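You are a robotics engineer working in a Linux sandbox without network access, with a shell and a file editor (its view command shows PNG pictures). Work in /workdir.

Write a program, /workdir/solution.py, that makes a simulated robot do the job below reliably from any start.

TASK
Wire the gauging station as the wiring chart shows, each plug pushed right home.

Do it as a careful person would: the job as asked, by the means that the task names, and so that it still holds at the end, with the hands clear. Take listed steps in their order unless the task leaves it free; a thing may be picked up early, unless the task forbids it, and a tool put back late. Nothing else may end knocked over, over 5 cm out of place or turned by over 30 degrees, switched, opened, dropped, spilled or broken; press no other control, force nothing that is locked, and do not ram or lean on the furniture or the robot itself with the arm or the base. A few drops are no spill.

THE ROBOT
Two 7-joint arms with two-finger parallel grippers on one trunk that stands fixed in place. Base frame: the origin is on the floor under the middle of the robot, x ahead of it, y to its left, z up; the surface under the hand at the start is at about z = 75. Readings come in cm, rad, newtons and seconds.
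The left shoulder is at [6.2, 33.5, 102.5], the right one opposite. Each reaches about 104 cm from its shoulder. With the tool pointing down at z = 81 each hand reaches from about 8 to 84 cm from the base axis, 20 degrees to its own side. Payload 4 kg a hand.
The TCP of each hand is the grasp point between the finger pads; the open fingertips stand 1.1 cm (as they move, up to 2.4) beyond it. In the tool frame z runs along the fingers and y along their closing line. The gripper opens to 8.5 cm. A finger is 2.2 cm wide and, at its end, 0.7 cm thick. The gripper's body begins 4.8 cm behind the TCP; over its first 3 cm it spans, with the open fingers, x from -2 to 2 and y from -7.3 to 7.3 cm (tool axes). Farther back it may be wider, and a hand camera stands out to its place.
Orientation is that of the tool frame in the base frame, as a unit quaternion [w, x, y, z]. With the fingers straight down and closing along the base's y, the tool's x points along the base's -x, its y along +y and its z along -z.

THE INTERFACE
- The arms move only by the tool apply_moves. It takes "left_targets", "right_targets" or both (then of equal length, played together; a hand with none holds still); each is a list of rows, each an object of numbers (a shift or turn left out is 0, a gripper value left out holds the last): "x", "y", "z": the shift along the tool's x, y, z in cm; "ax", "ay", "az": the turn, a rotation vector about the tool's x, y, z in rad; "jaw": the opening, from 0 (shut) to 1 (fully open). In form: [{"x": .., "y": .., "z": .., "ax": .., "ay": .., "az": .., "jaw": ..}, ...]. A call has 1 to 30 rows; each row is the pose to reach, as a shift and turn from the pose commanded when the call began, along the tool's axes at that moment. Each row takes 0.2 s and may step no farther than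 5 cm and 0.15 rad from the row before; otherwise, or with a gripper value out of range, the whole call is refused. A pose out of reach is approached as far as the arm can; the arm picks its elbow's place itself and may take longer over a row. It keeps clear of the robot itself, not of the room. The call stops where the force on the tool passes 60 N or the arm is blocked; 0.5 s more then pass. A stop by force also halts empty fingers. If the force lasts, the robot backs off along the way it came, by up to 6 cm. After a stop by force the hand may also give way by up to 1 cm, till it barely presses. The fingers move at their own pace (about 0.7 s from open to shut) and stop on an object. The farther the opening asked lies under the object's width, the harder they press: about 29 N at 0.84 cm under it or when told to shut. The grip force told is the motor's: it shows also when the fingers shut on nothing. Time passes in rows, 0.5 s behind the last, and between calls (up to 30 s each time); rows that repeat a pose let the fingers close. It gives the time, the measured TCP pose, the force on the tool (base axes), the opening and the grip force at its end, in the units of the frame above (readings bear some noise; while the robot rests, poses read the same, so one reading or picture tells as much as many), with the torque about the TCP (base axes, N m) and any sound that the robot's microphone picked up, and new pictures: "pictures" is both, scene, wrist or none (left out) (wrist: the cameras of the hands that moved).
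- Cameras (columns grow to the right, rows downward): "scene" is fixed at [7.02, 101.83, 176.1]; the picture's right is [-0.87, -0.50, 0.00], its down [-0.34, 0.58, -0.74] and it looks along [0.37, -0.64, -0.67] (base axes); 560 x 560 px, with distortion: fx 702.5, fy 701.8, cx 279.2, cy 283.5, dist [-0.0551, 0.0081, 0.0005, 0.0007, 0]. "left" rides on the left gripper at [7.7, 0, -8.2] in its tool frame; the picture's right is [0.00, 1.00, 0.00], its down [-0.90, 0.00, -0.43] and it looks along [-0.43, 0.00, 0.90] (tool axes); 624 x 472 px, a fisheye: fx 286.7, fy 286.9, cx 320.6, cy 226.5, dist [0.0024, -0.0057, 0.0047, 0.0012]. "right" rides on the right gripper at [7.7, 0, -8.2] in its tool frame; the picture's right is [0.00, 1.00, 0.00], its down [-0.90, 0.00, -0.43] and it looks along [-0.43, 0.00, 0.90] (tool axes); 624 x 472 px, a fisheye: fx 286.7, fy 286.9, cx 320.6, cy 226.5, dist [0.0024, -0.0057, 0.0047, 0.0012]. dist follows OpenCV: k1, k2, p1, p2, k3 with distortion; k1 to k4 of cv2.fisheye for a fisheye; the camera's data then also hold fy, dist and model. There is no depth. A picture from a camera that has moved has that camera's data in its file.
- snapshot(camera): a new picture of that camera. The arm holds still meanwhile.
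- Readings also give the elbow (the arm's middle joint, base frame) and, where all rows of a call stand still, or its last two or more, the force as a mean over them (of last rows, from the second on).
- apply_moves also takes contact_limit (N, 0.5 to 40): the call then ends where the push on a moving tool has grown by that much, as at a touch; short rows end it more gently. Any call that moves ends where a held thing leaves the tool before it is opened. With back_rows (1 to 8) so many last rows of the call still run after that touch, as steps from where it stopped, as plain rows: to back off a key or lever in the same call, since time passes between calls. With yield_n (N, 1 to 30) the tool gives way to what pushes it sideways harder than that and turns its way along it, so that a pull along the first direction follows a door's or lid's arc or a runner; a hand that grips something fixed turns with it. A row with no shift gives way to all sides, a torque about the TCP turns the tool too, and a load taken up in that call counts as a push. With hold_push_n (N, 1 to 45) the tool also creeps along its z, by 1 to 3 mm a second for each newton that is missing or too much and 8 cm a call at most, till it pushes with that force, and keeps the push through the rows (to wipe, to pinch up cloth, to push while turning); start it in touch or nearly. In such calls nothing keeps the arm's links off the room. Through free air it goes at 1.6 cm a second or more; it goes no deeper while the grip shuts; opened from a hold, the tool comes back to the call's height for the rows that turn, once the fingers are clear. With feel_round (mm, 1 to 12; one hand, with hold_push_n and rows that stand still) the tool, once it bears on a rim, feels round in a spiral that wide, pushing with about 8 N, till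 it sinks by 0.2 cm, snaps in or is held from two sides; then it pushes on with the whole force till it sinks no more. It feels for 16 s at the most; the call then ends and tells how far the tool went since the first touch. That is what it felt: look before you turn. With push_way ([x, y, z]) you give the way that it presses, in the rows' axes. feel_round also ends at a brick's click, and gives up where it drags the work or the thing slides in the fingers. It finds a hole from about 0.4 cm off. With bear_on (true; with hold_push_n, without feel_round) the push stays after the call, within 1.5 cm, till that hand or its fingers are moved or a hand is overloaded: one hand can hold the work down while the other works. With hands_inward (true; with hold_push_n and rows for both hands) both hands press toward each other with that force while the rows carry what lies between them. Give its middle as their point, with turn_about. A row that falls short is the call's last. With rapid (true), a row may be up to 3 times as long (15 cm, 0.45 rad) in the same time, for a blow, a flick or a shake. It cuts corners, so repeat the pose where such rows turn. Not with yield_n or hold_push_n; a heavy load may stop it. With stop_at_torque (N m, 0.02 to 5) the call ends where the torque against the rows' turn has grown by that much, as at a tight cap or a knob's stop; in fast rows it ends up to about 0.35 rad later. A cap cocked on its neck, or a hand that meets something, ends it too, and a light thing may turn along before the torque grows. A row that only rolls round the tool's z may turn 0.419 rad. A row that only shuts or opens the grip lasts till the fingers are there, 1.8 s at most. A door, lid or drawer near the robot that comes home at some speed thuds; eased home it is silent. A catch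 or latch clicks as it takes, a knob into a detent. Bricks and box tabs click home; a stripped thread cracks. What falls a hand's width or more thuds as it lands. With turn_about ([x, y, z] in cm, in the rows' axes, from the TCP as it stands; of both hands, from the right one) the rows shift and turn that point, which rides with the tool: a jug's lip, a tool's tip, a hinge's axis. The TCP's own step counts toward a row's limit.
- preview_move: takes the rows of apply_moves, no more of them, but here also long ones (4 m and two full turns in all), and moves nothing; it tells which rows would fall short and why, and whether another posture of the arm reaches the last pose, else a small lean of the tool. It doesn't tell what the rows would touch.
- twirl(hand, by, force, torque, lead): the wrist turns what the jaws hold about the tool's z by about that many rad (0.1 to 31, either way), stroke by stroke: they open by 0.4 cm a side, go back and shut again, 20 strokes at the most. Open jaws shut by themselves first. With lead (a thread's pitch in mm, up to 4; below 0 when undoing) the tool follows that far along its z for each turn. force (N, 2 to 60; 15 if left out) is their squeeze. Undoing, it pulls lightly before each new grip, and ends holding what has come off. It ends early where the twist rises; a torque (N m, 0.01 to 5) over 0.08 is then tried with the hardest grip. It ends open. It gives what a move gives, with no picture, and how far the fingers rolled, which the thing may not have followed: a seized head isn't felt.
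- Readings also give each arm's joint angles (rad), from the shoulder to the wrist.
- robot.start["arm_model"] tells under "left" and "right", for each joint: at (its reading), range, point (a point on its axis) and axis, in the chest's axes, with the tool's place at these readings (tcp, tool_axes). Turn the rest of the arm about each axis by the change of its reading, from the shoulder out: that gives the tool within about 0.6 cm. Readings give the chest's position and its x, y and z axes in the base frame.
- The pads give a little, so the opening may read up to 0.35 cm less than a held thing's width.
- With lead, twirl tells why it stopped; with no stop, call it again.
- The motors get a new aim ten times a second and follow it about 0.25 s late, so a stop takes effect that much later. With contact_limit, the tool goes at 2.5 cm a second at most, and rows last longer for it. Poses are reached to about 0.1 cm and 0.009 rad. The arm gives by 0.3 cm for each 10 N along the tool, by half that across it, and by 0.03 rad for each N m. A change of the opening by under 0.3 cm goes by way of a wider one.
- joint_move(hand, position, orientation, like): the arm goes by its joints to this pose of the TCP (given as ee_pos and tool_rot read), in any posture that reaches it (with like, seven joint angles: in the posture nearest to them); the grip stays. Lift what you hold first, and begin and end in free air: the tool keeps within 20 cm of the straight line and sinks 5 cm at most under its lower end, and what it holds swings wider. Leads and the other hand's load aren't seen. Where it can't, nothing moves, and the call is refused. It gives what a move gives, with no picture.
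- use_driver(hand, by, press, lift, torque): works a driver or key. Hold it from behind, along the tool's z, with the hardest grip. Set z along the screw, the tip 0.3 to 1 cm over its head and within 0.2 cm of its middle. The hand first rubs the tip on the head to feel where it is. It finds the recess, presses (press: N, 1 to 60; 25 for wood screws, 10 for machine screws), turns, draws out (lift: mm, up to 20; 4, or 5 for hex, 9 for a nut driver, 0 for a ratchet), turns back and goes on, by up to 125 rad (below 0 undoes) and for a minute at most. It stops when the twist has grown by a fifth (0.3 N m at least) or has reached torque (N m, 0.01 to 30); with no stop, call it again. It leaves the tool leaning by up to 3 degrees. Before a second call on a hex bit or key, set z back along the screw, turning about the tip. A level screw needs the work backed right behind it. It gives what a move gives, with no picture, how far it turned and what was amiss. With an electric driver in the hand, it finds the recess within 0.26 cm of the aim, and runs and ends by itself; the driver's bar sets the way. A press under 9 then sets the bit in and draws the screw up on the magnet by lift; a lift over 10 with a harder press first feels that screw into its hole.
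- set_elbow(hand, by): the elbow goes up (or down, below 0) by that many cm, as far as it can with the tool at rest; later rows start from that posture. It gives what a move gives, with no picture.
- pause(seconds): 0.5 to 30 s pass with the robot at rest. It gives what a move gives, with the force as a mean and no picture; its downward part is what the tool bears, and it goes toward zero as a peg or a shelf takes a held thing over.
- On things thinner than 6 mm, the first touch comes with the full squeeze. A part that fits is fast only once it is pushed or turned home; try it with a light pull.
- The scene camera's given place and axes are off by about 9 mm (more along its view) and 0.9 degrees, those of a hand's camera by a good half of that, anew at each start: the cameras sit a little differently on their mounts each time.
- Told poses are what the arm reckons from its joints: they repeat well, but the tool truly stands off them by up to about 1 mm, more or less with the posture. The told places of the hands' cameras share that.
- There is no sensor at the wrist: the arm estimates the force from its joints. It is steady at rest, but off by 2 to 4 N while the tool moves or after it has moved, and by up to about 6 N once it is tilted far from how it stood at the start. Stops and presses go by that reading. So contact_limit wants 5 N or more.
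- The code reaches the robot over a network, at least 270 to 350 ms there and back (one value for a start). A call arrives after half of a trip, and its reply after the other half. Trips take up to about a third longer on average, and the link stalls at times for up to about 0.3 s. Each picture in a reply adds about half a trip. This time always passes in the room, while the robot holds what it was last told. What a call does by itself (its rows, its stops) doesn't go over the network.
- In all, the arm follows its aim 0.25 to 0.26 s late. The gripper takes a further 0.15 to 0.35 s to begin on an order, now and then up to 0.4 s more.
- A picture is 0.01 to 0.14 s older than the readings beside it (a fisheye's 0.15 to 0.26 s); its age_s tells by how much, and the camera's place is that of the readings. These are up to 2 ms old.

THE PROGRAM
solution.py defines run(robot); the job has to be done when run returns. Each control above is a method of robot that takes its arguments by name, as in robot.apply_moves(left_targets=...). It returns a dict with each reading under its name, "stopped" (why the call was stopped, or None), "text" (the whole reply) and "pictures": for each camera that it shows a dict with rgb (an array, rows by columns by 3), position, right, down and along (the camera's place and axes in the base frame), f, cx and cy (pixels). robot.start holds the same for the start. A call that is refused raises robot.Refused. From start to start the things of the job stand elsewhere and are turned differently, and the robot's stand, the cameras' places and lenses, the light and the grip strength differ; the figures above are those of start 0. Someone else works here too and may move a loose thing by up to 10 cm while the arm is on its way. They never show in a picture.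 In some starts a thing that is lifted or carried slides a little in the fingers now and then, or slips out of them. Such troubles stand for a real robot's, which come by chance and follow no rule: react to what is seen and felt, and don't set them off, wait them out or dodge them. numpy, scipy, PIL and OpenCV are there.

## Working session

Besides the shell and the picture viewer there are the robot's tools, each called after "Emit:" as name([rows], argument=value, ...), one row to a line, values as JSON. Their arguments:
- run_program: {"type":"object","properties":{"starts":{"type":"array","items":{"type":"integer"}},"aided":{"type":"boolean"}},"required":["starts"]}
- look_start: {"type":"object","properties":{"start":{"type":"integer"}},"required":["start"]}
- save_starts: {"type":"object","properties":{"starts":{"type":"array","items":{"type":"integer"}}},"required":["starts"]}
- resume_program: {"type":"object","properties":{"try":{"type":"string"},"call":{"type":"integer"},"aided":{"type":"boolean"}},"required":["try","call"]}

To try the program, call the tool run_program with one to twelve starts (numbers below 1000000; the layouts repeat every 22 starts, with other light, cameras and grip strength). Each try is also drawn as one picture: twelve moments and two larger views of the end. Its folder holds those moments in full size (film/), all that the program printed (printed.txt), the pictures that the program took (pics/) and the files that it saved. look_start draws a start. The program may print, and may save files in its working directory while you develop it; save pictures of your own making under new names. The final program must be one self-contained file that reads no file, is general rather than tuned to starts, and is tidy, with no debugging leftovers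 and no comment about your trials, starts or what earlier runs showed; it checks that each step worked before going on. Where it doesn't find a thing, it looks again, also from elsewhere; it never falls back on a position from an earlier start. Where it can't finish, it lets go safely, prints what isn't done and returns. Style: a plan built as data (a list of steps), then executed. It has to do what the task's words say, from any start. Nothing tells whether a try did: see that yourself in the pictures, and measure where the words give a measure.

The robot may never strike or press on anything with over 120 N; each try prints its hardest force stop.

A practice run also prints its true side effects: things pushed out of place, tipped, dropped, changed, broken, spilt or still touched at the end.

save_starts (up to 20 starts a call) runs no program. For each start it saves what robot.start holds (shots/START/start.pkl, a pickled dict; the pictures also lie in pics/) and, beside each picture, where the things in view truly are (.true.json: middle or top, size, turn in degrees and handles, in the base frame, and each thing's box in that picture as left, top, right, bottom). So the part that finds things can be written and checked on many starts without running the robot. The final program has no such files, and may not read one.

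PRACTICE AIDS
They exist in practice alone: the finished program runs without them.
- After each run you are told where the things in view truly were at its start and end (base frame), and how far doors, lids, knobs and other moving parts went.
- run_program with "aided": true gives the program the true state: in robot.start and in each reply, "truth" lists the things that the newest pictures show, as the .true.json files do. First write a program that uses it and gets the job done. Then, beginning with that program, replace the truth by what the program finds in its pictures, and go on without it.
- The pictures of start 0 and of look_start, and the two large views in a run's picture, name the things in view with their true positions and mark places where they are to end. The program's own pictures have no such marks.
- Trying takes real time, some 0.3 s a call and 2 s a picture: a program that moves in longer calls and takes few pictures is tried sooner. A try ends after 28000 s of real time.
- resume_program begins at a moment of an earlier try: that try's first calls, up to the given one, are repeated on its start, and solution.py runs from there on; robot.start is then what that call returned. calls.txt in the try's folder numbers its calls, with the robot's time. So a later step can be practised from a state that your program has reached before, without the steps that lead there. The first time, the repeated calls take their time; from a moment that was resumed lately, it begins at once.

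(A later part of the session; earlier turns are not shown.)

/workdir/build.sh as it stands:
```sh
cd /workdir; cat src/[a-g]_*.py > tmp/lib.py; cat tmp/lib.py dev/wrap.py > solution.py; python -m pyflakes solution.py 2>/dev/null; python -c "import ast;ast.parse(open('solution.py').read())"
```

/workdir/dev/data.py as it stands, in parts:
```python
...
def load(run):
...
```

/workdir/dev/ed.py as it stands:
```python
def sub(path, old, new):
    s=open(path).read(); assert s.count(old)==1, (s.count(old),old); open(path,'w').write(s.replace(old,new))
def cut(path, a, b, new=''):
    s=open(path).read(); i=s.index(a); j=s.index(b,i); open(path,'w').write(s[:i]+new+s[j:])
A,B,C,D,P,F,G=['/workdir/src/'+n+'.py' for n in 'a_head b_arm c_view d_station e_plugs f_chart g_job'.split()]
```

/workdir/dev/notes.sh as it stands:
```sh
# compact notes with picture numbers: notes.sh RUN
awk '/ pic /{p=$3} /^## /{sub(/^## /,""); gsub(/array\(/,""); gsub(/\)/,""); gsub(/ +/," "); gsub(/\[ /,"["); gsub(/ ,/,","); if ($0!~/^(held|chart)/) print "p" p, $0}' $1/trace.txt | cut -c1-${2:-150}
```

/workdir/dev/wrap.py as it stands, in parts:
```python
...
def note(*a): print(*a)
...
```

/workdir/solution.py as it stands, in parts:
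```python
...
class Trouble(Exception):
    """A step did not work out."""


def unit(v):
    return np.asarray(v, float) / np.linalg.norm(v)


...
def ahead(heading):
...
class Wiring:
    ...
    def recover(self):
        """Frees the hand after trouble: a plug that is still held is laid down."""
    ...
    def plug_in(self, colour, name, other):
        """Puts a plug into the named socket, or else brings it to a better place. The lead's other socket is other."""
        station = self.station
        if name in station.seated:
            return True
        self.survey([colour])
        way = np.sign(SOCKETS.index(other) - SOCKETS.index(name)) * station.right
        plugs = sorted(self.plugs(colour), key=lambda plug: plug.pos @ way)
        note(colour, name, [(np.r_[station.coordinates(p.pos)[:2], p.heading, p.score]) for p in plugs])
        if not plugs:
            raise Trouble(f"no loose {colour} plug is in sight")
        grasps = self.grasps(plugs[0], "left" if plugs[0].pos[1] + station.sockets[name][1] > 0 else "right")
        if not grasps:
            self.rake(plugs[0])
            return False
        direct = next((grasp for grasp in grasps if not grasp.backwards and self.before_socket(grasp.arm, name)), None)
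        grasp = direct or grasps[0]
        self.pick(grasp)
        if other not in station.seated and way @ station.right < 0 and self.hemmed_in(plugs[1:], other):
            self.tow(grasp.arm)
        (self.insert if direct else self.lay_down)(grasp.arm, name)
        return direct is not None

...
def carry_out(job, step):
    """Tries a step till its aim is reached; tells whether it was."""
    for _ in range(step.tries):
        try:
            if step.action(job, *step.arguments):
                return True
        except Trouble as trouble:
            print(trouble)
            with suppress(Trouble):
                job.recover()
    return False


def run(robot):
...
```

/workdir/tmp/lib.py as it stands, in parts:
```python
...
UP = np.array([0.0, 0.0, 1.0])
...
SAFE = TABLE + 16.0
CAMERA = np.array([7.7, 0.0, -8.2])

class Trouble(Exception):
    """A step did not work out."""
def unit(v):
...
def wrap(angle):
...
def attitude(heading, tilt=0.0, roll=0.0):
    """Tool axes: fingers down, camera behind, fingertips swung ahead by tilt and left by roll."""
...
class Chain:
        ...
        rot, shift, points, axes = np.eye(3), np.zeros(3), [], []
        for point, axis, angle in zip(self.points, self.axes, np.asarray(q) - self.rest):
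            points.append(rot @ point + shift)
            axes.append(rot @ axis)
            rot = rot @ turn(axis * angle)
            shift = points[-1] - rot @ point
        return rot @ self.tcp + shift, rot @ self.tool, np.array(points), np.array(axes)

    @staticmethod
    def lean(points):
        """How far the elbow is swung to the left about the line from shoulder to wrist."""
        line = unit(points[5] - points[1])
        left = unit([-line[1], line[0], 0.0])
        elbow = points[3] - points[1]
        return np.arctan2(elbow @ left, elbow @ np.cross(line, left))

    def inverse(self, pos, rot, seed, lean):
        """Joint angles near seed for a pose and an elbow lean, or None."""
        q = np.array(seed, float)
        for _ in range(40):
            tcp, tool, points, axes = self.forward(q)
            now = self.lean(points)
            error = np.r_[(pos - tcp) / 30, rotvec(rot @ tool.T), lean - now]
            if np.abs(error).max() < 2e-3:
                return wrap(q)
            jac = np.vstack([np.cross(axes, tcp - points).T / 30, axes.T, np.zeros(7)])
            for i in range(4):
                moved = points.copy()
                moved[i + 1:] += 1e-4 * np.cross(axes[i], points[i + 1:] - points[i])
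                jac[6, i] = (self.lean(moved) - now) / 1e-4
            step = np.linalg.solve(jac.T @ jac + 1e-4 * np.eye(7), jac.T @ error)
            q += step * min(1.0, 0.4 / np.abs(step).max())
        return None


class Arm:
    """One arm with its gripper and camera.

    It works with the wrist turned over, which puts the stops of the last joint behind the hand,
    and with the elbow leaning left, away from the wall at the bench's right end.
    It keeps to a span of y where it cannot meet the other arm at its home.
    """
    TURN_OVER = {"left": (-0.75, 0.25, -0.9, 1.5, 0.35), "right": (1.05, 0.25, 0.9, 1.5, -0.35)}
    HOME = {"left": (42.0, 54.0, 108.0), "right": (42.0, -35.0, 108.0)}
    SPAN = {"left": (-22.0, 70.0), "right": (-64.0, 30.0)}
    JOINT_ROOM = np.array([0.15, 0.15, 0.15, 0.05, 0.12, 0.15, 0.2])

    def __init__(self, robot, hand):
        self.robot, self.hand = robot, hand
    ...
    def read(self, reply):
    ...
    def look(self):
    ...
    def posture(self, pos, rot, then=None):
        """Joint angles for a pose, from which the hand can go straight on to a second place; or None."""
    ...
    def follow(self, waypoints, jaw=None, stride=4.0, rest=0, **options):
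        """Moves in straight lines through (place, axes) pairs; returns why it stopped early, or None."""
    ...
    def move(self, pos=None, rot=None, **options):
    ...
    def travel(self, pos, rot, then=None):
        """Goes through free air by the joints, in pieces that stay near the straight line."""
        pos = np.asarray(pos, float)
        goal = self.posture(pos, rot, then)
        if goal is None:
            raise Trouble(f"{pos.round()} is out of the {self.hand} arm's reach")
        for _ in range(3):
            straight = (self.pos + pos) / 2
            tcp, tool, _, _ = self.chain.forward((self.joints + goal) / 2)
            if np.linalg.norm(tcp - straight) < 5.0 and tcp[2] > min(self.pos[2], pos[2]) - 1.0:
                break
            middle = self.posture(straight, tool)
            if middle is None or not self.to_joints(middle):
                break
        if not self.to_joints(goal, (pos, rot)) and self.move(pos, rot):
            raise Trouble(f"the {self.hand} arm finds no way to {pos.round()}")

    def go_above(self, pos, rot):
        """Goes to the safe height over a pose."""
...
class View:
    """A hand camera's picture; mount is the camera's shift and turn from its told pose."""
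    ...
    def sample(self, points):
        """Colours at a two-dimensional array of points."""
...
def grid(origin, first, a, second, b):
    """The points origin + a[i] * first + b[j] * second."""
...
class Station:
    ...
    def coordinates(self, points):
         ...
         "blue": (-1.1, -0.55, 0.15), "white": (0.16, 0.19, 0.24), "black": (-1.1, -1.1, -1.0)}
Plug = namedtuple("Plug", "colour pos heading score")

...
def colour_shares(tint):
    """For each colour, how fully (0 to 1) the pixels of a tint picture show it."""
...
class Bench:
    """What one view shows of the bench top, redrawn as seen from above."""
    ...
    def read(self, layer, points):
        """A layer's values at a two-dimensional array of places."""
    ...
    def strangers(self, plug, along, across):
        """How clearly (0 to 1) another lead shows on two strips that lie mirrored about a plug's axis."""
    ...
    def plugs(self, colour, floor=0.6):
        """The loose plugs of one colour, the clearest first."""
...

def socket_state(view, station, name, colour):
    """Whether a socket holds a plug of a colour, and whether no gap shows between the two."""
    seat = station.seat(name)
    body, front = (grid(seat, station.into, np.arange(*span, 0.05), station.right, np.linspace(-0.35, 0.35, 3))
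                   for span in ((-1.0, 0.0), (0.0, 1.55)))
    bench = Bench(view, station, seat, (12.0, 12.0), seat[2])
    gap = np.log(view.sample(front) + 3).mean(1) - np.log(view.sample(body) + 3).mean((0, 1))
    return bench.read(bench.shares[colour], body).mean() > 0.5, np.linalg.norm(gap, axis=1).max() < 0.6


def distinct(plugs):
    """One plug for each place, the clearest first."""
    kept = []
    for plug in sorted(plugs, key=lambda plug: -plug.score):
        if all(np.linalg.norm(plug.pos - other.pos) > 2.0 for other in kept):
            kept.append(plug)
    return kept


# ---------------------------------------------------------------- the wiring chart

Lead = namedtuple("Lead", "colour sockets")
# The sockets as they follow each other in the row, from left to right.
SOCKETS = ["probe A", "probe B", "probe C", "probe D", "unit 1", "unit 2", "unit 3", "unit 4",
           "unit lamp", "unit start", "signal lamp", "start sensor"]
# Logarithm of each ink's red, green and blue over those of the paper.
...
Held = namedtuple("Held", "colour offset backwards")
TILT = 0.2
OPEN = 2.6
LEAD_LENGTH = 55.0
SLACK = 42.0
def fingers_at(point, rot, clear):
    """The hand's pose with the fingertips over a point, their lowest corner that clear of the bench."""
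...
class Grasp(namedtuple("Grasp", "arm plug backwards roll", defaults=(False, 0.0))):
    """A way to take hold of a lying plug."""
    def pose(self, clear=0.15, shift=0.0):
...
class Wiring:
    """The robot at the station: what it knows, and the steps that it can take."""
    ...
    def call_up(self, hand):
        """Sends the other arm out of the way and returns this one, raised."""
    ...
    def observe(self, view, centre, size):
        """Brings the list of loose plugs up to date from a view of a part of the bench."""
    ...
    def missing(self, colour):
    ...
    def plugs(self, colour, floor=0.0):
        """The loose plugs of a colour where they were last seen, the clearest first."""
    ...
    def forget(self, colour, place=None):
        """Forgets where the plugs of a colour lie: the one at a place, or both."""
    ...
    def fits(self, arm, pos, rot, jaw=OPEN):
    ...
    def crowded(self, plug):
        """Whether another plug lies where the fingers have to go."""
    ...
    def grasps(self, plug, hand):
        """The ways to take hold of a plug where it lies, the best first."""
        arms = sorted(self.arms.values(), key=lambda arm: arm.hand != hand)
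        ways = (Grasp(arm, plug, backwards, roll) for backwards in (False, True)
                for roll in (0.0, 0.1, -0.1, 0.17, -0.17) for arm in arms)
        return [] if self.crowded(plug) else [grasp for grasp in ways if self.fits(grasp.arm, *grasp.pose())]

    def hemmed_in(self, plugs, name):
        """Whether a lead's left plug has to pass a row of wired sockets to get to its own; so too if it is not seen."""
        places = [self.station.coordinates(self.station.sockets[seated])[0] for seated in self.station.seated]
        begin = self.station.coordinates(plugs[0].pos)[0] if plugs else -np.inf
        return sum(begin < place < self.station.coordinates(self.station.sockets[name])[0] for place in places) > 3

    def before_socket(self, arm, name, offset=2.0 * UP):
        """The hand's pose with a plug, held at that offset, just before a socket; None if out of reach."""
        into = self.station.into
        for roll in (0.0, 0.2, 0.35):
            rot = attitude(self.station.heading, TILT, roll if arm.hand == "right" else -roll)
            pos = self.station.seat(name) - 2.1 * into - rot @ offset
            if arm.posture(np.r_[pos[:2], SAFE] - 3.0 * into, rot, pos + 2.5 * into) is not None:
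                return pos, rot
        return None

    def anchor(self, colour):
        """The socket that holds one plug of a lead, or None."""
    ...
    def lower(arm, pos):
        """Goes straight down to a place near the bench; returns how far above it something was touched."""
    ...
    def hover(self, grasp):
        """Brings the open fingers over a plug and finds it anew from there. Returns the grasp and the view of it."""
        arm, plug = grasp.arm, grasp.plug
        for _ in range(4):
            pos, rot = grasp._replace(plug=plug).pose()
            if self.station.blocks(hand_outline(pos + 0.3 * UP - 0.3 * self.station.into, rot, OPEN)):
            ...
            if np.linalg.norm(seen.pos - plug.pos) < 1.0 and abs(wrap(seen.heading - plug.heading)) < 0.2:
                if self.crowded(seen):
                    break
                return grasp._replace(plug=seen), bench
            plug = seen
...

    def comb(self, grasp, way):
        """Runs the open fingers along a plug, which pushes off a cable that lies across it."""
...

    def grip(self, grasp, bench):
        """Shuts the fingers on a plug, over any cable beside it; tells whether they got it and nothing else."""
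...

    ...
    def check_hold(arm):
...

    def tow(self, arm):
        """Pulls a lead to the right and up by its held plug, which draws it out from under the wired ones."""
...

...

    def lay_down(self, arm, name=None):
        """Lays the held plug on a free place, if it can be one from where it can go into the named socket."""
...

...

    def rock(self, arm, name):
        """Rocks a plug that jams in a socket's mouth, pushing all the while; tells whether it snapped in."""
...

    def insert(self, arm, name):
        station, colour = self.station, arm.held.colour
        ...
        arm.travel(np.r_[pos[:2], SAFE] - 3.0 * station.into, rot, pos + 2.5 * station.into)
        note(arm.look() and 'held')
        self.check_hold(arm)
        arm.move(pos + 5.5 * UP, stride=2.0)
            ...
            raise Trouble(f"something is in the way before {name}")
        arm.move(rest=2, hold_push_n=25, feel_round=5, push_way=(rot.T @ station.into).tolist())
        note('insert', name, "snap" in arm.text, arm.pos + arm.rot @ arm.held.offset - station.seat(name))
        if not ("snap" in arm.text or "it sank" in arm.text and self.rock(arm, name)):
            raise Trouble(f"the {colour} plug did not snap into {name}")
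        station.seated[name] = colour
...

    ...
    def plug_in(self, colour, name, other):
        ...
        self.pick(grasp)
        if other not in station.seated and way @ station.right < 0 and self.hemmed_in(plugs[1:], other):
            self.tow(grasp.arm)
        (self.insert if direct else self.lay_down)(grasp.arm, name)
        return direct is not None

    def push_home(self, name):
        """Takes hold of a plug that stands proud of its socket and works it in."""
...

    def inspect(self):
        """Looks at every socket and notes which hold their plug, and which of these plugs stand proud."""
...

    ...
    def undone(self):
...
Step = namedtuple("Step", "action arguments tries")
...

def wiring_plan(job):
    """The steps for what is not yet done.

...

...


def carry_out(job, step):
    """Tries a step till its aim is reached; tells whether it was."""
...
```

View /workdir/tmp/a.png

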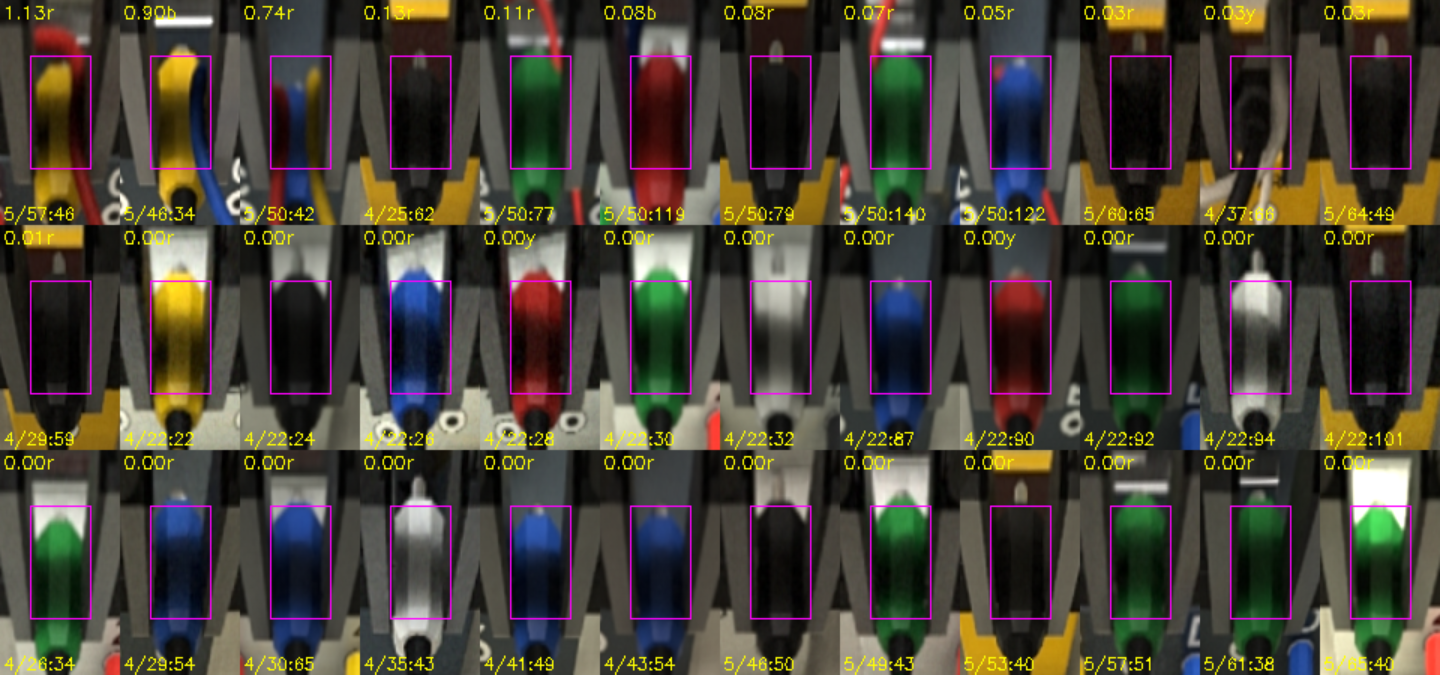

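```bash
cd /workdir && python - <<'E'
exec(open('/workdir/dev/ed.py').read())
# scoop check and socket state
cut(P,'def socket_state(','def distinct(','''def socket_state(view, station, name, colour):
    """Whether a socket holds a plug of a colour, and whether no gap shows between the two."""
    seat = station.seat(name)
    body, front = (grid(seat, station.into, np.arange(*span, 0.05), station.right, np.linspace(-0.35, 0.35, 3))
                   for span in ((-1.0, 0.0), (0.0, 1.55)))
    bench = Bench(view, station, seat, (12.0, 12.0), seat[2])
    own = bench.read(bench.shares[colour], body) > 0.5
    if own.mean() < 0.3:
        return False, False
    gap = np.log(view.sample(front) + 3).mean(1) - np.log(view.sample(body) + 3)[own].mean(0)
    crossed = np.max([bench.read(bench.shares[other], front).max(1) for other in GAUDY if other != colour], 0) > 0.3
    return True, (np.linalg.norm(gap, axis=1) * ~ndimage.binary_dilation(crossed, iterations=3)).max() < 0.6


def caught_cable(view, arm):
    """Whether a cable of another lead lies on the held plug, between the fingers."""
    axis, top = arm.rot @ [-np.cos(TILT), 0.0, np.sin(TILT)], arm.pos + arm.rot @ [-0.2, 0.0, 1.5]
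    image = view.sample(grid(top, axis, np.arange(-1.5, 1.0, 0.04), arm.rot[:, 1], np.arange(-0.8, 0.8, 0.04)))
    tint = np.log((image + 3) / (np.median(view.rgb[60:260, 120:500], axis=(0, 1)) + 3))
    shares = colour_shares(tint - tint.mean(-1, keepdims=True))
    return any(ndimage.binary_opening(shares[colour] > 0.6, np.ones((3, 3))).mean() > 0.06
               for colour in GAUDY if colour != arm.held.colour)


''')
sub(P,'Plug = namedtuple','GAUDY = ("red", "yellow", "green", "blue")\nPlug = namedtuple')
sub(G,'TILT = 0.2\n',''); sub(A,'CAMERA =','TILT = 0.2\nCAMERA =')

sub(G,'''        ways = (Grasp(arm, plug, backwards, roll) for backwards in (False, True)
                for roll in (0.0, 0.1, -0.1, 0.17, -0.17) for arm in arms)
        return [] if self.crowded(plug) else [grasp for grasp in ways if self.fits(grasp.arm, *grasp.pose())]
''','''        ways = (Grasp(arm, plug, backwards, roll) for backwards in (False, True)
                for roll in (0.0, 0.1, -0.1, 0.17, -0.17) for arm in arms)
        return [grasp for grasp in ways if self.fits(grasp.arm, *grasp.pose())]
''')
sub(G,'''                if self.crowded(seen):
                    break
''','')
cut(G,'    def hemmed_in(','    def before_socket(','''    def along(self, name):
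        return self.station.coordinates(self.station.sockets[name])[0]

    def hemmed_in(self, plugs, name):
        """Whether a lead's left plug has to cross a whole wired lead to get to its socket, or may have to."""
        begin = self.station.coordinates(plugs[0].pos)[0] if plugs else -np.inf
        return any(begin < max(map(self.along, lead.sockets)) < self.along(name)
                   for lead in self.leads if not self.missing(lead.colour))

''')
cut(G,'    def grip(','    @staticmethod\n    def check_hold','''    @staticmethod
    def clasp(arm, held):
        """Shuts the fingers; tells whether they hold a plug and nothing else, and opens them again if not."""
        arm.move(jaw=0.0, rest=3)
        arm.held = held
        alone = 1.25 < arm.width < 1.52 and not caught_cable(arm.look(), arm)
        note('clasp', arm.width, alone)
        if not alone:
            arm.held = None
            arm.move(jaw=OPEN, rest=3)
        return alone

    def grip(self, grasp, bench):
        """Takes hold of a lying plug, above any cable beside it; tells whether that worked."""
        arm, plug = grasp.arm, grasp.plug
        clear = 0.45 if not grasp.roll and bench.strangers(plug, (-1.6, 1.2), (0.9, 1.4)) > 0.85 else 0.15
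        pos, rot = grasp.pose(clear)
        arm.move(pos + 5.0 * UP, rot)
        high = self.lower(arm, pos)
        note('grip', grasp.backwards, grasp.roll, clear, round(high, 2))
        offset = arm.rot.T @ (plug.pos - arm.pos) * [1, 0, 1]
        if clear + high < 0.75 and self.clasp(arm, Held(plug.colour, offset, grasp.backwards)):
            return True
        arm.move(pos + 6.0 * UP, stride=1.5)
        return False

    def pick(self, grasp):
        """Clears a plug of what lies on and beside it, takes it and lifts it."""
        arm, colour = self.call_up(grasp.arm.hand), grasp.plug.colour
        for attempt, way in enumerate((1, -1, 1)):
            grasp, bench = self.hover(grasp)
            beset = bench.strangers(grasp.plug, (-1.5, 1.5), (0.0, 0.3)) > 0.5 or self.crowded(grasp.plug)
            if (attempt == 2 or not beset) and self.grip(grasp, bench):
                break
            self.comb(grasp, way)
        self.forget(colour, grasp.plug.pos)
        if arm.held is None:
            raise Trouble(f"the fingers did not get the {colour} plug alone")
        (pos, rot), anchor = arm.aim, self.anchor(colour)
        lifted = np.r_[pos[:2], SAFE]
        if anchor is not None and np.linalg.norm(lifted - anchor) > SLACK:
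            lifted += unit((anchor - lifted) * [1, 1, 0]) * (np.linalg.norm(lifted - anchor) - SLACK)
        arm.follow([(pos + 2.5 * UP, rot), (lifted, rot)], stride=2.0)
        self.check_hold(arm)

    def unplug(self, name):
        """Pulls a plug out of its socket and lifts it; returns the arm that holds it."""
        station = self.station
        hands = ("left", "right") if name.startswith("probe") else ("right", "left")
        arm = self.call_up(next(hand for hand in hands if self.before_socket(self.arms[hand], name)))
        pos, rot = self.before_socket(arm, name)
        pos = pos + (1.6 if name in self.proud else 2.0) * station.into
        arm.go_above(pos, rot)
        arm.move(pos + 5.0 * UP, jaw=OPEN, rest=3)
        if arm.move(pos, stride=0.5, contact_limit=8) or not self.clasp(arm, Held(station.seated[name], HOLD, False)):
            raise Trouble(f"the fingers did not get the plug in {name} alone")
        arm.move(pos - 3.5 * station.into, stride=0.25)
        note('unplug', name, 'pop' in arm.text, arm.width)
        if "pop" in arm.text or arm.width > 1.2:
            del station.seated[name]
        arm.move(np.r_[pos[:2], SAFE] - 6.0 * station.into, stride=2.0)
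        self.check_hold(arm)
        return arm

''')
sub(G,'offset=2.0 * UP','offset=HOLD'); sub(G,'OPEN = 2.6\n','HOLD = np.array([-0.1, 0.0, 2.0])\nOPEN = 2.6\n')
cut(G,'    def tow(','    def lay_down(','''    def tow(self, arm, side, share, out):
        """Pulls a lead to one side and up by its held plug, till the other one is drawn to about a place."""
        station = self.station
        for reach, (tilt, roll) in product((35.0, 27.0, 20.0, 12.0), ((TILT, 0.0), (TILT, 0.3), (0.6, 0.0), (0.9, 0.0))):
            along = (0.5 + side * (share - 0.5)) * station.length + side * reach
            pos = station.place(along, out, np.sqrt((LEAD_LENGTH - 2.0) ** 2 - reach ** 2))
            heading = station.heading - side * 1.2
            rot = attitude(heading, tilt, side * roll)
            if -16.0 < along < station.length + 14.0 and arm.posture(pos, rot) is not None:
                self.forget(arm.held.colour)
                stop = arm.follow([(np.r_[pos[:2], SAFE + 6.0], attitude(heading, TILT)), (pos, rot)], stride=2.5, contact_limit=12)
                note('tow', np.array(station.coordinates(arm.pos)), tilt, roll, stop)
                return self.check_hold(arm)

    def rake(self, plug):
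        """Draws a plug away from the panels with the fingertips: from behind it, or else from on top."""
        station, rot = self.station, attitude(self.station.heading, 0.25)
        along, out, _ = station.coordinates(plug.pos)
        arms = sorted(self.arms.values(), key=lambda arm: (arm.hand == "left") != (plug.pos[1] > 0))
        unwired = out < 14.0 and all(abs(self.along(name) - along) > 6.0 for name in station.seated)
        for start, shift, arm in product((out - 3.0, out - 2.2, 1.45), (0.0, -1.0, 1.0, -2.0, 2.0), arms):
            pos, _ = fingers_at(station.place(along + shift, start), rot, 0.45)
            if unwired and start > out - 3.1 and self.fits(arm, pos, rot, 1.2):
                self.call_up(arm.hand).go_above(pos, rot)
                arm.move(pos + 8.0 * UP, jaw=1.2, rest=3)
                high = self.lower(arm, pos)
                note('rake', plug.colour, np.array([along, out, wrap(plug.heading - station.heading), start, shift, high]))
                bearing = dict(hold_push_n=5, push_way=(rot.T @ -UP).tolist()) if high else dict(contact_limit=12)
                arm.move(arm.aim[0] - max(9.5 - out, 5.0) * station.into, stride=0.4, **bearing)
                arm.move(arm.aim[0] + 0.3 * station.into + 7.0 * UP, jaw=OPEN, stride=2.0, rest=2)
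                self.forget(plug.colour, plug.pos)
                self.observe(arm.look(), arm.pos, (12.0, 12.0))
                return
        raise Trouble(f"the {plug.colour} plug lies where the fingers cannot get at it")

''')
cut(G,'    def rock(','    def insert(')
sub(G,'''        note(arm.look() and 'held')
''','')
sub(G,'''        arm.move(rest=2, hold_push_n=25, feel_round=5, push_way=(rot.T @ station.into).tolist())
        note('insert', name, "snap" in arm.text, arm.pos + arm.rot @ arm.held.offset - station.seat(name))
        if not ("snap" in arm.text or "it sank" in arm.text and self.rock(arm, name)):
''','''        way = (rot.T @ station.into).tolist()
        arm.move(rest=2, hold_push_n=25, push_way=way, feel_round=5)
        note('insert', name, "snap" in arm.text, arm.pos + arm.rot @ arm.held.offset - station.seat(name))
        if "snap" not in arm.text and "it sank" in arm.text:
            arm.move(rest=8, hold_push_n=25, push_way=way)
            note('push', "snap" in arm.text)
        if "snap" not in arm.text:
''')
sub(G,'''        if other not in station.seated and way @ station.right < 0 and self.hemmed_in(plugs[1:], other):
            self.tow(grasp.arm)
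''','''        if direct and other not in station.seated and way @ station.right < 0 and self.hemmed_in(plugs[1:], other):
            self.tow(grasp.arm, 1, 0.65, np.clip(station.coordinates(grasp.plug.pos)[1] + 4.0, 14.0, 28.0))
''')
cut(G,'    def push_home(','    def inspect(','''    def pull_free(self, lead, share, out):
        """Gets a lead's last loose plug into the open by towing it with the seated one, which then goes back."""
        seated = [name for name in lead.sockets if name in self.station.seated]
        if len(seated) == 1:
            arm = self.unplug(seated[0])
            self.tow(arm, -1 if seated[0].startswith("probe") else 1, share, out)
            self.insert(arm, seated[0])
        return True

    def reseat(self, name):
        """Takes a plug that stands proud out of its socket and pushes it home anew."""
        self.insert(self.unplug(name), name)
        return True

''')
cut(G,'def wiring_plan(','def carry_out(','''def wiring_order(job):
    """The unfinished leads in an order that lays few wired ones on loose plugs.

    The probes' leads come first, from the panels outwards; but one waits if another's plug lies before its sockets.
    """
    def places(lead):
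        return [job.station.coordinates(plug.pos)[:2] for plug in job.plugs(lead.colour)]

    def to_probe(lead):
        return any(name.startswith("probe") for name in lead.sockets)

    def rank(lead):
        waits = any(abs(along + 3.0 - job.along(name)) < 5.0 and out < 13.0 for name in lead.sockets
                    for other in leads if other != lead and to_probe(other) for along, out in places(other))
        return not to_probe(lead), waits, min([out for _, out in places(lead)], default=np.inf)

    leads, order = [lead for lead in job.leads if job.missing(lead.colour)], []
    while leads:
        order.append(min(leads, key=rank))
        leads.remove(order[-1])
    return order


def clearing_plan(job):
    """The steps that make the plugs ready to be taken."""
    return ([Step(Wiring.reseat, (name,), 1) for name in job.proud] + [Step(Wiring.survey, (), 2)]
            + [Step(Wiring.draw_out, (lead.colour,), 6) for lead in job.leads])


def wiring_plan(job):
    """The steps for each unfinished lead, right end first. A step whose aim is already reached does nothing."""
    plan = []
    for lead in wiring_order(job):
        left, right = sorted(lead.sockets, key=SOCKETS.index)
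        connect = [Step(Wiring.plug_in, (lead.colour, *ends), 4) for ends in ((right, left), (left, right))]
        plan += 2 * connect
        for place in ((0.78, 26.0), (0.66, 28.0)):
            plan += [Step(Wiring.pull_free, (lead, *place), 2)] + connect
    return plan + [Step(Wiring.inspect, (), 2)]


''')
sub(G,'''        for _ in range(3):
            if job.undone():
                carry_out(job, Step(Wiring.survey, (), 2))
                for step in wiring_plan(job):
                    carry_out(job, step)
''','''        for _ in range(3):
            for make_plan in (clearing_plan, wiring_plan) if job.undone() else ():
                for step in make_plan(job):
                    carry_out(job, step)
''')
E
sh build.sh
cat > tmp/t28.py <<'E'
import sys; sys.path.insert(0,'dev')
from data import *
from types import SimpleNamespace as N
H=pickle.load(open('/tmp/held.pkl','rb'))
for o in H:
    v=View.__new__(View); v.__dict__=o['view']; v.rgb=v.rgb.astype(np.float32)
    if caught_cable(v,N(pos=o['pos'],rot=o['rot'],held=N(colour=o['c']))): print(o['run'],o['i'],o['c'])
for run in sorted(glob.glob('runs/01[45]_*')):
    L,st,M=load(run); idx=[k for k,p in enumerate(L) if 'inspect' in p['name']][-4:]; views=[View(L[k],M[L[k]['hand']]) for k in idx]; o=[]
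    for c,names in dict(red=('probe A','unit 2'),yellow=('probe B','unit 4'),green=('probe C','unit 1'),blue=('probe D','unit 3'),white=('signal lamp','unit lamp'),black=('start sensor','unit start')).items():
        for n in names:
            near=sorted(views,key=lambda v:np.linalg.norm(v.pos-st.seat(n)))[:2]
            r=max(socket_state(v,st,n,c) for v in near)
            if r!=(True,True): o.append(n+('?' if r[0] else '-'))
    print(run[5:],o,[l.strip()[3:] for l in open(run+'/trace.txt') if l.startswith('## inspect')][-1])
E
python tmp/t28.py
```

```text
015_start46 34 yellow
015_start50 42 blue
015_start57 46 yellow
014_start22 ['probe B-'] inspect ['probe B'] []
014_start25 [] inspect [] []
014_start26 ['probe B?'] inspect ['probe B'] []
014_start27 ['signal lamp-'] inspect ['signal lamp'] []
014_start29 [] inspect [] []
014_start30 [] inspect [] []
014_start32 [] inspect [] []
014_start35 ['probe D-'] inspect ['probe D'] []
014_start37 [] inspect [] []
014_start41 [] inspect [] []
014_start42 ['start sensor-'] inspect ['start sensor'] []
014_start43 ['probe A-', 'probe B-', 'probe C-', 'unit 1-'] inspect ['probe A', 'probe B', 'probe C', 'unit 1'] []
015_start44 [] inspect [] []
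015_start46 ['probe B-', 'probe D-'] inspect ['probe B', 'probe D'] []
015_start48 [] inspect [] []
015_start49 [] inspect [] []
015_start50 ['probe B-'] inspect ['probe B'] []
015_start53 [] inspect [] []
015_start56 [] inspect [] []
015_start57 [] inspect [] []
015_start60 ['probe B-'] inspect ['probe B'] []
015_start61 [] inspect [] []
015_start64 [] inspect [] []
015_start65 [] inspect [] []
```

```bash
cd /workdir && python - <<'E'
exec(open('/workdir/dev/ed.py').read())
sub(A,'''    """A step did not work out."""
''','''    """A step did not work out."""


class Stuck(Trouble):
    """A step did not work out, and the same step will not do better."""
''')
cut(G,'    @staticmethod\n    def clasp(','    def grip(','''    @staticmethod
    def clasp(arm, held):
        """Shuts the fingers; tells whether they hold a plug and nothing else."""
        arm.move(jaw=0.0, rest=3)
        if 1.25 < arm.width < 1.52 and not caught_cable(arm.look(), arm, held.colour):
            arm.held = held
        note('clasp', arm.width, arm.held is not None)
        return arm.held is not None

''')
sub(P,'def caught_cable(view, arm):','def caught_cable(view, arm, own):'); sub(P,'if colour != arm.held.colour)','if colour != own)')
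sub(G,'''        arm.move(pos + 6.0 * UP, stride=1.5)
        return False
''','''        arm.move(jaw=OPEN, rest=3)
        arm.move(pos + 6.0 * UP, stride=1.5)
        return False
''')
sub(G,'''            raise Trouble(f"the fingers did not get the plug in {name} alone")
''','''            if arm.width < 1.0:
                del station.seated[name]
            raise Stuck(f"the fingers did not get the plug in {name} alone")
''')
sub(G,'raise Trouble(f"the fingers did not get the {colour} plug alone")','raise Stuck(f"the fingers did not get the {colour} plug alone")')
sub(G,'raise Trouble(f"the {plug.colour} plug lies where','raise Stuck(f"the {plug.colour} plug lies where')
sub(G,'''        if not plugs:
            raise Trouble(f"no loose {colour} plug is in sight")
''','''        if not plugs or len(plugs) < self.missing(colour) and ahead(plugs[0].heading) @ way > 0:
            raise Stuck(f"the {colour} plug for {name} is not in sight")
''')
sub(G,'plan += 2 * connect','plan += connect + connect[:1]')
sub(G,'''                job.recover()
''','''                job.recover()
            if isinstance(trouble, Stuck):
                break
''')
E
sh build.sh; python dev/mock.py 2>&1 | cut -c1-150 | tail -12
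cat >> solution.py <<'E'

def wiring_plan(job):
    plan = []
    for k, lead in enumerate(wiring_order(job)):
        left, right = sorted(lead.sockets, key=SOCKETS.index)
        connect = [Step(Wiring.plug_in, (lead.colour, *ends), 4) for ends in ((right, left), (left, right))]
        if k == 2: connect.reverse()
        plan += connect[:1] + ([Step(Wiring.pull_free, (lead, 0.78, 26.0), 2)] if k in (1, 2, 3, 4) else []) + connect
        plan += [Step(Wiring.pull_free, (lead, 0.66, 28.0), 2)] + connect
    return plan + [Step(Wiring.inspect, (), 2)]
E
```

```text
  # insert probe A False [-2.1   0.01  0.  ]
the red plug did not snap into probe A
  # lay down [ 0.5 11.   0.7] -0.0
  # red probe A [array([ 0.5 , 11.  , -0.  ,  0.75])]
  # hover red None
the red plug is not where it can be taken
('red', 'probe A', 'unit 2') False
  # inspect [] ['start sensor']
() True
['start sensor']
  # inspect [] ['start sensor']
[True] True
```

Emit:
run_program(starts=[44,46,56,60])

```text
start 44: the program ran to its end; ended at 995 s after 399 calls; force stops 0; side effects: none; picture: runs/016_start44/film.png
truly, at the start (base frame, cm): green lead middle [44.4, 24.0, 75.2]; green plug middle [50.5, 50.8, 75.7], turned -52.0 degrees; green plug middle [38.3, -2.8, 75.7], turned -79.0 degrees; white lead middle [46.1, 0.3, 75.2]; white plug middle [47.1, 28.0, 75.7], turned -111.0 degrees; white plug middle [45.3, -27.3, 75.7], turned -44.0 degrees; red lead middle [53.5, 12.1, 75.3]; red plug middle [54.2, 39.4, 75.7], turned -4.0 degrees; red plug middle [53.1, -15.2, 75.7], turned -150.0 degrees; blue lead middle [55.3, -2.8, 75.3]; blue plug middle [54.3, 24.3, 75.8], turned -157.0 degrees; blue plug middle [55.6, -30.1, 75.7], turned -48.0 degrees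; black lead middle [65.7, 18.0, 75.2]; black plug middle [66.3, 45.7, 75.7], turned -63.0 degrees; black plug middle [65.1, -9.7, 75.7], turned -101.0 degrees; yellow lead middle [69.0, -7.4, 75.2]
truly, at the end (base frame, cm): green lead middle [55.6, 24.9, 77.0]; green plug middle [69.8, 32.6, 79.0], turned 177.0 degrees; green plug middle [69.8, 19.0, 79.0], turned -31.0 degrees; white lead middle [55.7, -4.7, 76.8]; white plug middle [70.0, 3.0, 79.0], turned 162.0 degrees; white plug middle [70.0, -11.0, 79.0], turned 111.0 degrees; red lead middle [56.4, 27.8, 76.7]; red plug middle [69.8, 40.2, 79.0], turned -25.0 degrees; red plug middle [69.8, 15.0, 79.0], turned -129.0 degrees; blue lead middle [57.1, 19.8, 76.9]; blue plug middle [69.8, 28.8, 79.0], turned 91.0 degrees; blue plug middle [69.8, 11.0, 79.0], turned -92.0 degrees; black lead middle [56.0, -12.9, 76.8]; black plug middle [70.0, -1.0, 79.0], turned -90.0 degrees; black plug middle [70.0, -22.0, 79.0], turned 112.0 degrees; yellow lead middle [59.1, 19.2, 77.5]
[69. 18. 91.] is out of the right arm's reach
Done: every plug is home.

start 46: the program ran to its end; ended at 5000 s after 1646 calls; force stops 0; side effects: none; picture: runs/016_start46/film.png
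truly, at the start (base frame, cm): green lead middle [30.6, -10.8, 75.2]; green plug middle [28.9, 16.6, 75.7], turned -36.0 degrees; green plug middle [32.2, -38.2, 75.7], turned -63.0 degrees; white lead middle [42.1, -20.2, 75.2]; white plug middle [37.0, 7.0, 75.7], turned -132.0 degrees; white plug middle [47.2, -47.4, 75.7], turned -20.0 degrees; red lead middle [39.2, 3.4, 75.3]; red plug middle [36.7, 30.8, 75.7], turned -6.0 degrees; red plug middle [41.2, -24.0, 75.7], turned -61.0 degrees; blue lead middle [56.2, -23.0, 75.3]; blue plug middle [54.4, 4.3, 76.1], turned 8.0 degrees; blue plug middle [57.2, -50.4, 75.7], turned -176.0 degrees; black lead middle [55.7, 2.9, 75.3]; black plug middle [53.2, 30.3, 75.7], turned -31.0 degrees; black plug middle [57.2, -24.2, 75.7], turned -13.0 degrees; yellow lead middle [52.6, -11.4, 75.3]
truly, at the end (base frame, cm): green lead middle [48.7, 5.0, 77.9]; green plug middle [59.7, 17.6, 79.1], turned -164.0 degrees; green plug middle [59.7, 4.0, 79.1], turned 4.0 degrees; white lead middle [45.8, -20.4, 76.9]; white plug middle [60.0, -12.0, 79.0], turned 91.0 degrees; white plug middle [60.0, -26.0, 79.0], turned 48.0 degrees; red lead middle [46.5, 13.3, 76.7]; red plug middle [59.7, 25.2, 79.1], turned 137.0 degrees; red plug middle [59.8, 0.0, 79.1], turned -47.0 degrees; blue lead middle [46.3, 1.5, 76.5]; blue plug middle [59.7, 13.7, 79.0], turned -87.0 degrees; blue plug middle [59.7, -4.0, 79.0], turned 98.0 degrees; black lead middle [38.6, 12.3, 76.0]; black plug middle [48.0, 9.5, 75.7], turned -150.0 degrees; black plug middle [40.1, -6.7, 76.1], turned -126.0 degrees; yellow lead middle [48.1, 4.7, 76.8]
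the red plug is not where it can be taken
the black plug for start sensor is not in sight
the black plug for unit start is not in sight
Not done: unit start, start sensor

start 56: the program ran to its end; ended at 1079 s after 390 calls; force stops 0; side effects: none; picture: runs/016_start56/film.png
truly, at the start (base frame, cm): green lead middle [35.3, 4.4, 75.2]; green plug middle [37.2, 31.8, 75.7], turned -43.0 degrees; green plug middle [33.4, -23.0, 75.7], turned -70.0 degrees; white lead middle [44.8, 4.6, 75.2]; white plug middle [43.5, 31.9, 75.7], turned -90.0 degrees; white plug middle [46.6, -22.9, 75.7], turned -141.0 degrees; red lead middle [41.1, 14.2, 75.7]; red plug middle [41.0, 41.5, 75.7], turned -3.0 degrees; red plug middle [45.9, -12.6, 76.0], turned -162.0 degrees; blue lead middle [51.8, -0.3, 75.2]; blue plug middle [51.9, 27.2, 75.7], turned -104.0 degrees; blue plug middle [51.7, -27.8, 75.7], turned -68.0 degrees; black lead middle [57.9, 25.5, 75.2]; black plug middle [62.2, 52.8, 75.7], turned -71.0 degrees; black plug middle [53.7, -1.9, 75.7], turned -108.0 degrees; yellow lead middle [61.2, 3.2, 75.2]
truly, at the end (base frame, cm): green lead middle [53.6, 20.2, 77.7]; green plug middle [64.7, 32.6, 79.1], turned -161.0 degrees; green plug middle [64.8, 19.0, 79.0], turned -86.0 degrees; white lead middle [53.0, -10.1, 76.7]; white plug middle [65.0, 3.0, 79.0], turned -90.0 degrees; white plug middle [64.9, -11.0, 79.0], turned -92.0 degrees; red lead middle [51.4, 27.5, 76.9]; red plug middle [64.7, 40.2, 79.0], turned 10.0 degrees; red plug middle [64.8, 15.0, 79.0], turned 111.0 degrees; blue lead middle [51.4, 17.9, 76.8]; blue plug middle [64.7, 28.8, 79.1], turned 91.0 degrees; blue plug middle [64.7, 11.0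, 79.0], turned 70.0 degrees; black lead middle [56.0, -5.5, 76.5]; black plug middle [64.9, -1.0, 79.0], turned -79.0 degrees; black plug middle [65.0, -22.0, 79.0], turned -174.0 degrees; yellow lead middle [53.0, 19.2, 76.8]
Done: every plug is home.

start 60: the program ran to its end; ended at 980 s after 383 calls; force stops 0; side effects: none; picture: runs/016_start60/film.png
truly, at the start (base frame, cm): green lead middle [36.1, 19.3, 75.2]; green plug middle [39.6, 46.5, 75.7], turned -46.0 degrees; green plug middle [32.6, -8.0, 75.7], turned -74.0 degrees; white lead middle [36.7, -6.7, 75.2]; white plug middle [39.1, 20.9, 75.7], turned -113.0 degrees; white plug middle [34.5, -34.3, 75.7], turned -47.0 degrees; red lead middle [42.4, 10.9, 75.2]; red plug middle [43.2, 38.4, 75.7], turned -46.0 degrees; red plug middle [41.7, -16.5, 75.7], turned -49.0 degrees; blue lead middle [53.5, -3.7, 75.2]; blue plug middle [58.4, 23.4, 75.7], turned -106.0 degrees; blue plug middle [48.6, -30.7, 75.7], turned -99.0 degrees; black lead middle [46.5, 1.5, 75.2]; black plug middle [49.0, 29.1, 75.7], turned -68.0 degrees; black plug middle [43.9, -26.0, 75.7], turned -105.0 degrees; yellow lead middle [51.4, 4.6, 75.2]
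truly, at the end (base frame, cm): green lead middle [45.6, 25.0, 76.8]; green plug middle [59.7, 32.6, 79.0], turned 142.0 degrees; green plug middle [59.7, 19.0, 79.1], turned -11.0 degrees; white lead middle [45.7, -4.8, 76.8]; white plug middle [60.0, 3.0, 79.0], turned 125.0 degrees; white plug middle [60.0, -11.0, 79.0], turned 93.0 degrees; red lead middle [46.6, 28.5, 76.5]; red plug middle [59.7, 40.2, 78.9], turned 17.0 degrees; red plug middle [59.7, 15.0, 79.1], turned -27.0 degrees; blue lead middle [50.1, 14.6, 77.4]; blue plug middle [59.8, 28.8, 79.0], turned -90.0 degrees; blue plug middle [59.8, 11.0, 79.0], turned -115.0 degrees; black lead middle [46.0, -12.2, 76.6]; black plug middle [60.0, -1.0, 79.0], turned -122.0 degrees; black plug middle [60.0, -22.0, 79.0], turned 93.0 degrees; yellow lead middle [48.7, 18.9, 76.8]
truly, parts that move: brown mailer right inner wall turns from 90 (shut) to 0 (open) degrees: -0 at the start, -0 to -0 on the way, -0 at the end; brown mailer right wall top turns from 90 (shut) to 0 (open) degrees: -0 at the start, -0 to -0 on the way, -0 at the end
[59. 19. 91.] is out of the right arm's reach
Done: every plug is home.
```

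```bash
cd /workdir; cat > dev/brief.sh <<'E'
# brief.sh RUN [n]: notes without the routine lines
sh dev/notes.sh runs/$1 100 | awk '{k=$0; sub(/^p[0-9]+ /,"",k); if (!(k in seen)) print; seen[k]=1}' | grep -v -E 'grip False -?0.[01] 0.[14]5 0.0$|clasp .* True|draw out|hover [a-z]+ \(.* 0\.[789][0-9]*$|insert .* True' | head -${2:-60}
E
for s in 44 46 60 56; do echo == $s; sh dev/brief.sh 016_start$s 38; done | cut -c1-90
```

```text
== 44
p14 rake yellow [20.28 2.4 1.54 1.45 0. 1.12]
p15 rake yellow [20.1 4.58 1.6 1.58 0. 0. ]
p16 rake black [-5.39 5.2 1.54 2.2 0. 0. ]
p17 rake black [49.9 6.4 -1.6 3.4 0. 0. ]
p18 yellow unit 4 [[75.53, 2.49, -1.51, 0.81], [20.21, 8.5, 1.69, 0.97]]
p21 yellow probe B [[20.21, 8.5, 1.69, 0.97]]
p24 blue unit 3 [[70.51, 15.8, -1.57, 0.9 ], [15.72, 17.21, 1.51, 0.96]]
p27 unplug unit 3 True 1.4
p27 tow [75.65 26.04 45.56] 0.2 0.0 None
p28 blue probe D [[46.77, 22.43, 0.14, 0.86]]
p30 red probe A [[0.82, 17.24, 1.51, 0.84], [56.02, 18.29, -1.37, 0.84]]
p33 unplug probe A True 1.4
p33 tow [-13.25 25.93 45.58] 0.2 0.0 None
p34 red unit 2 [[12.79, 22., -1.34, 0.94]]
p35 comb 1 0.7
p36 comb -1 0.0
p38 green unit 1 [[43.41, 32.06, -1.69, 0.88], [-10.64, 20.91, 1.37, 0.91]]
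p40 [69. 18. 91.] is out of the right arm's reach
p40 green probe C [[-10.64, 20.91, 1.37, 0.91]]
p43 black start sensor [[49.57, 10.6, -1.86, 0.95], [-5.01, 9.61, 1.66, 0.78]]
p45 tow [75.51 14.64 39.84] 0.2 0.0 None
p46 unplug start sensor True 1.4
p46 tow [75.68 26.06 45.65] 0.2 0.0 None
p47 black unit start [[50.44, 18.83, 1.08, 0.94]]
p49 white signal lamp [[66.84, 26.26, -1.63, 0.94], [11.74, 26., 1.69, 0.87]]
p51 tow [75.5 28. 39.82] 0.2 0.0 None
p52 white unit lamp [[40.36, 28.47, 1.49, 0.78]]
p53 hover white ([0., 0.27, 0. ], 0.0, 0.64
p57 inspect [] []
p57 Done: every plug is home.
== 46
p14 rake yellow [9.68 4.57 1.42 1.57 0. 0. ]
p16 rake blue [21.24 7.36 1.86 4.36 0. 0. ]
p17 rake black [49.22 4.33 -1.75 2.13 0. 0. ]
p20 yellow unit 4 [[63.81, 12.42, -1.69, 0.86], [9.57, 8.4, 1.31, 0.87]]
p22 yellow probe B [[9.57, 8.4, 1.31, 0.87]]
p26 blue unit 3 [[74.82, 4.37, -1.4, 0.86], [21.03, 16.13, 1.95, 0.91]]
p29 unplug unit 3 True 1.39
p29 tow [75.46 26.02 45.59] 0.2 0.0 None
p30 blue probe D [[44.05, 24.08, 1.54, 0.9 ]]
p32 red probe A [[-5.73, 24.77, 1.69, 0.97], [48.96, 20.29, -1.46, 0.98]]
p35 unplug probe A True 1.39
p35 tow [-13.29 25.97 45.6 ] 0.2 0.0 None
p36 red unit 2 [[16.52, 26.02, -1.66, 0.96]]
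p37 grip False 0.0 0.45 0.81
p37 comb 1 0.0
p38 hover red None
p38 the red plug is not where it can be taken
p39 red unit 2 [[23.18, 27.83, -1.72, 0.97]]
p42 red unit 2 [[29.65, 29.64, -1.81, 0.91]]
p45 red unit 2 [[36.73, 32.04, -1.89, 0.91]]
p46 comb 1 0.58
p47 comb -1 0.54
p49 green unit 1 [[63.47, 29.31, -1.51, 0.96], [11.2, 31.21, 2., 0.95]]
p52 unplug unit 1 True 1.39
p52 tow [75.44 25.96 45.64] 0.2 0.0 None
p53 green probe C [[48.53, 33.13, 2.68, 0.95]]
p61 black start sensor [[-6.83, -4.11, 0.84, 0.66]]
p61 the black plug for start sensor is not in sight
p67 black start sensor [[-6.8, -4.15, 0.81, 0.66]]
p73 black unit start [[-6.87, -4.29, 0.78, 0.67]]
p73 rake black [-6.87 -4.29 0.78 1.45 0. 0. ]
p80 black unit start [[-6.87, -4.22, 0.81, 0.66]]
p80 rake black [-6.87 -4.22 0.81 1.45 0. 0. ]
p87 black unit start [[-6.8, -4.22, 0.81, 0.67]]
p87 rake black [-6.8 -4.22 0.81 1.45 0. 0. ]
p94 black unit start [[-6.8, -4.29, 0.78, 0.67]]
p94 rake black [-6.8 -4.29 0.78 1.45 0. 0. ]
p101 black start sensor [[-6.83, -4.25, 0.81, 0.68]]
== 60
p15 rake blue [16.76 3. 1.37 1.45 0. 0.6 ]
p16 rake blue [16.42 5.95 1.6 2.95 0. 0. ]
p17 yellow unit 4 [[62.73, 14.91, -1.89, 0.7 ], [8.08, 8.09, 1.16, 0.95]]
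p18 comb 1 0.0
p19 comb -1 0.0
p21 yellow probe B [[8.08, 8.09, 1.16, 0.95]]
p24 blue unit 3 [[71.04, 12.87, -1.78, 0.88], [18.31, 8.6, 1.54, 0.75]]
p28 unplug unit 3 True 1.39
p28 tow [75.47 25.97 45.58] 0.2 0.0 None
p29 blue probe D [[50.79, 17.97, 2.38, 0.8 ]]
p31 red probe A [[1.23, 18.36, 1.6, 0.9 ], [56.76, 19.77, -1.6, 0.93]]
p34 unplug probe A True 1.39
p34 tow [-13.3 25.99 45.59] 0.2 0.0 None
p35 red unit 2 [[12.69, 21., -0.99, 0.94]]
p37 green unit 1 [[48.2, 28.87, -1.72, 0.89], [-6.41, 21.8, 1.46, 0.94]]
p39 [59. 19. 91.] is out of the right arm's reach
p39 green probe C [[-6.41, 21.8, 1.46, 0.94]]
p42 black start sensor [[67.97, 19., -1.72, 0.93], [13.21, 12.52, 1.43, 0.92]]
p44 tow [75.45 23.05 39.82] 0.2 0.0 None
p45 unplug start sensor True 1.39
p45 tow [75.41 26.02 45.61] 0.2 0.0 None
p46 black unit start [[50., 18.2, 1.02, 0.92]]
p48 white signal lamp [[74.65, 27.11, -1.69, 0.94], [19.02, 22.32, 1.48, 0.8 ]]
p50 tow [75.38 27.99 39.81] 0.2 0.3 None
p51 white unit lamp [[41.88, 24.23, 1.34, 0.76]]
p57 inspect [] []
p57 Done: every plug is home.
== 56
p14 rake yellow [9.68 3.03 1.46 1.45 0. 0.64]
p15 rake yellow [9.52 5.74 1.6 2.74 0. 0. ]
p16 yellow unit 4 [[64.6, 7.51, -1.6, 0.86], [9.97, 9.53, 1.69, 0.96]]
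p19 yellow probe B [[9.97, 9.53, 1.69, 0.96]]
p22 blue unit 3 [[68.19, 14.91, -1.6, 0.71], [12.75, 14.63, 1.6, 0.96]]
p25 unplug unit 3 True 1.41
p25 tow [75.48 25.97 45.61] 0.2 0.0 None
p26 blue probe D [[48.59, 19.02, -0.23, 0.87]]
p28 red probe A [[-1.41, 25.39, 1.54, 0.93], [53.37, 22.13, -1.4, 0.96]]
p31 unplug probe A True 1.41
p31 tow [-13.29 26.03 45.59] 0.2 0.0 None
p32 red unit 2 [[12.52, 26.61, -1.37, 0.94]]
p34 green unit 1 [[63.37, 33.11, -1.63, 0.95], [8.35, 29.2, 1.51, 0.96]]
p37 unplug unit 1 True 1.41
p37 tow [75.57 26.05 45.66] 0.2 0.0 None
p38 green probe C [[48.28, 30.56, 2.62, 0.94]]
p41 black start sensor [[42.23, 12.84, -1.69, 0.89], [-12.5, 4.21, 1.34, 0.91]]
p43 tow [75.43 16.82 39.81] 0.2 0.0 None
p44 unplug start sensor True 1.41
p44 tow [75.52 26. 45.61] 0.2 0.0 None
p45 black unit start [[50.02, 19.25, 1.02, 0.9 ]]
p51 white signal lamp [[63.4, 19.82, -1.48, 0.95], [8.24, 21.77, 1.4, 0.73]]
p53 tow [75.4 23.84 39.81] 0.2 0.0 None
p54 white unit lamp [[40.66, 21.38, 1.57, 0.85]]
p55 hover white ([0., 0.13, 0. ], 0.0, 0.65
p60 inspect [] []
p60 Done: every plug is home.
```

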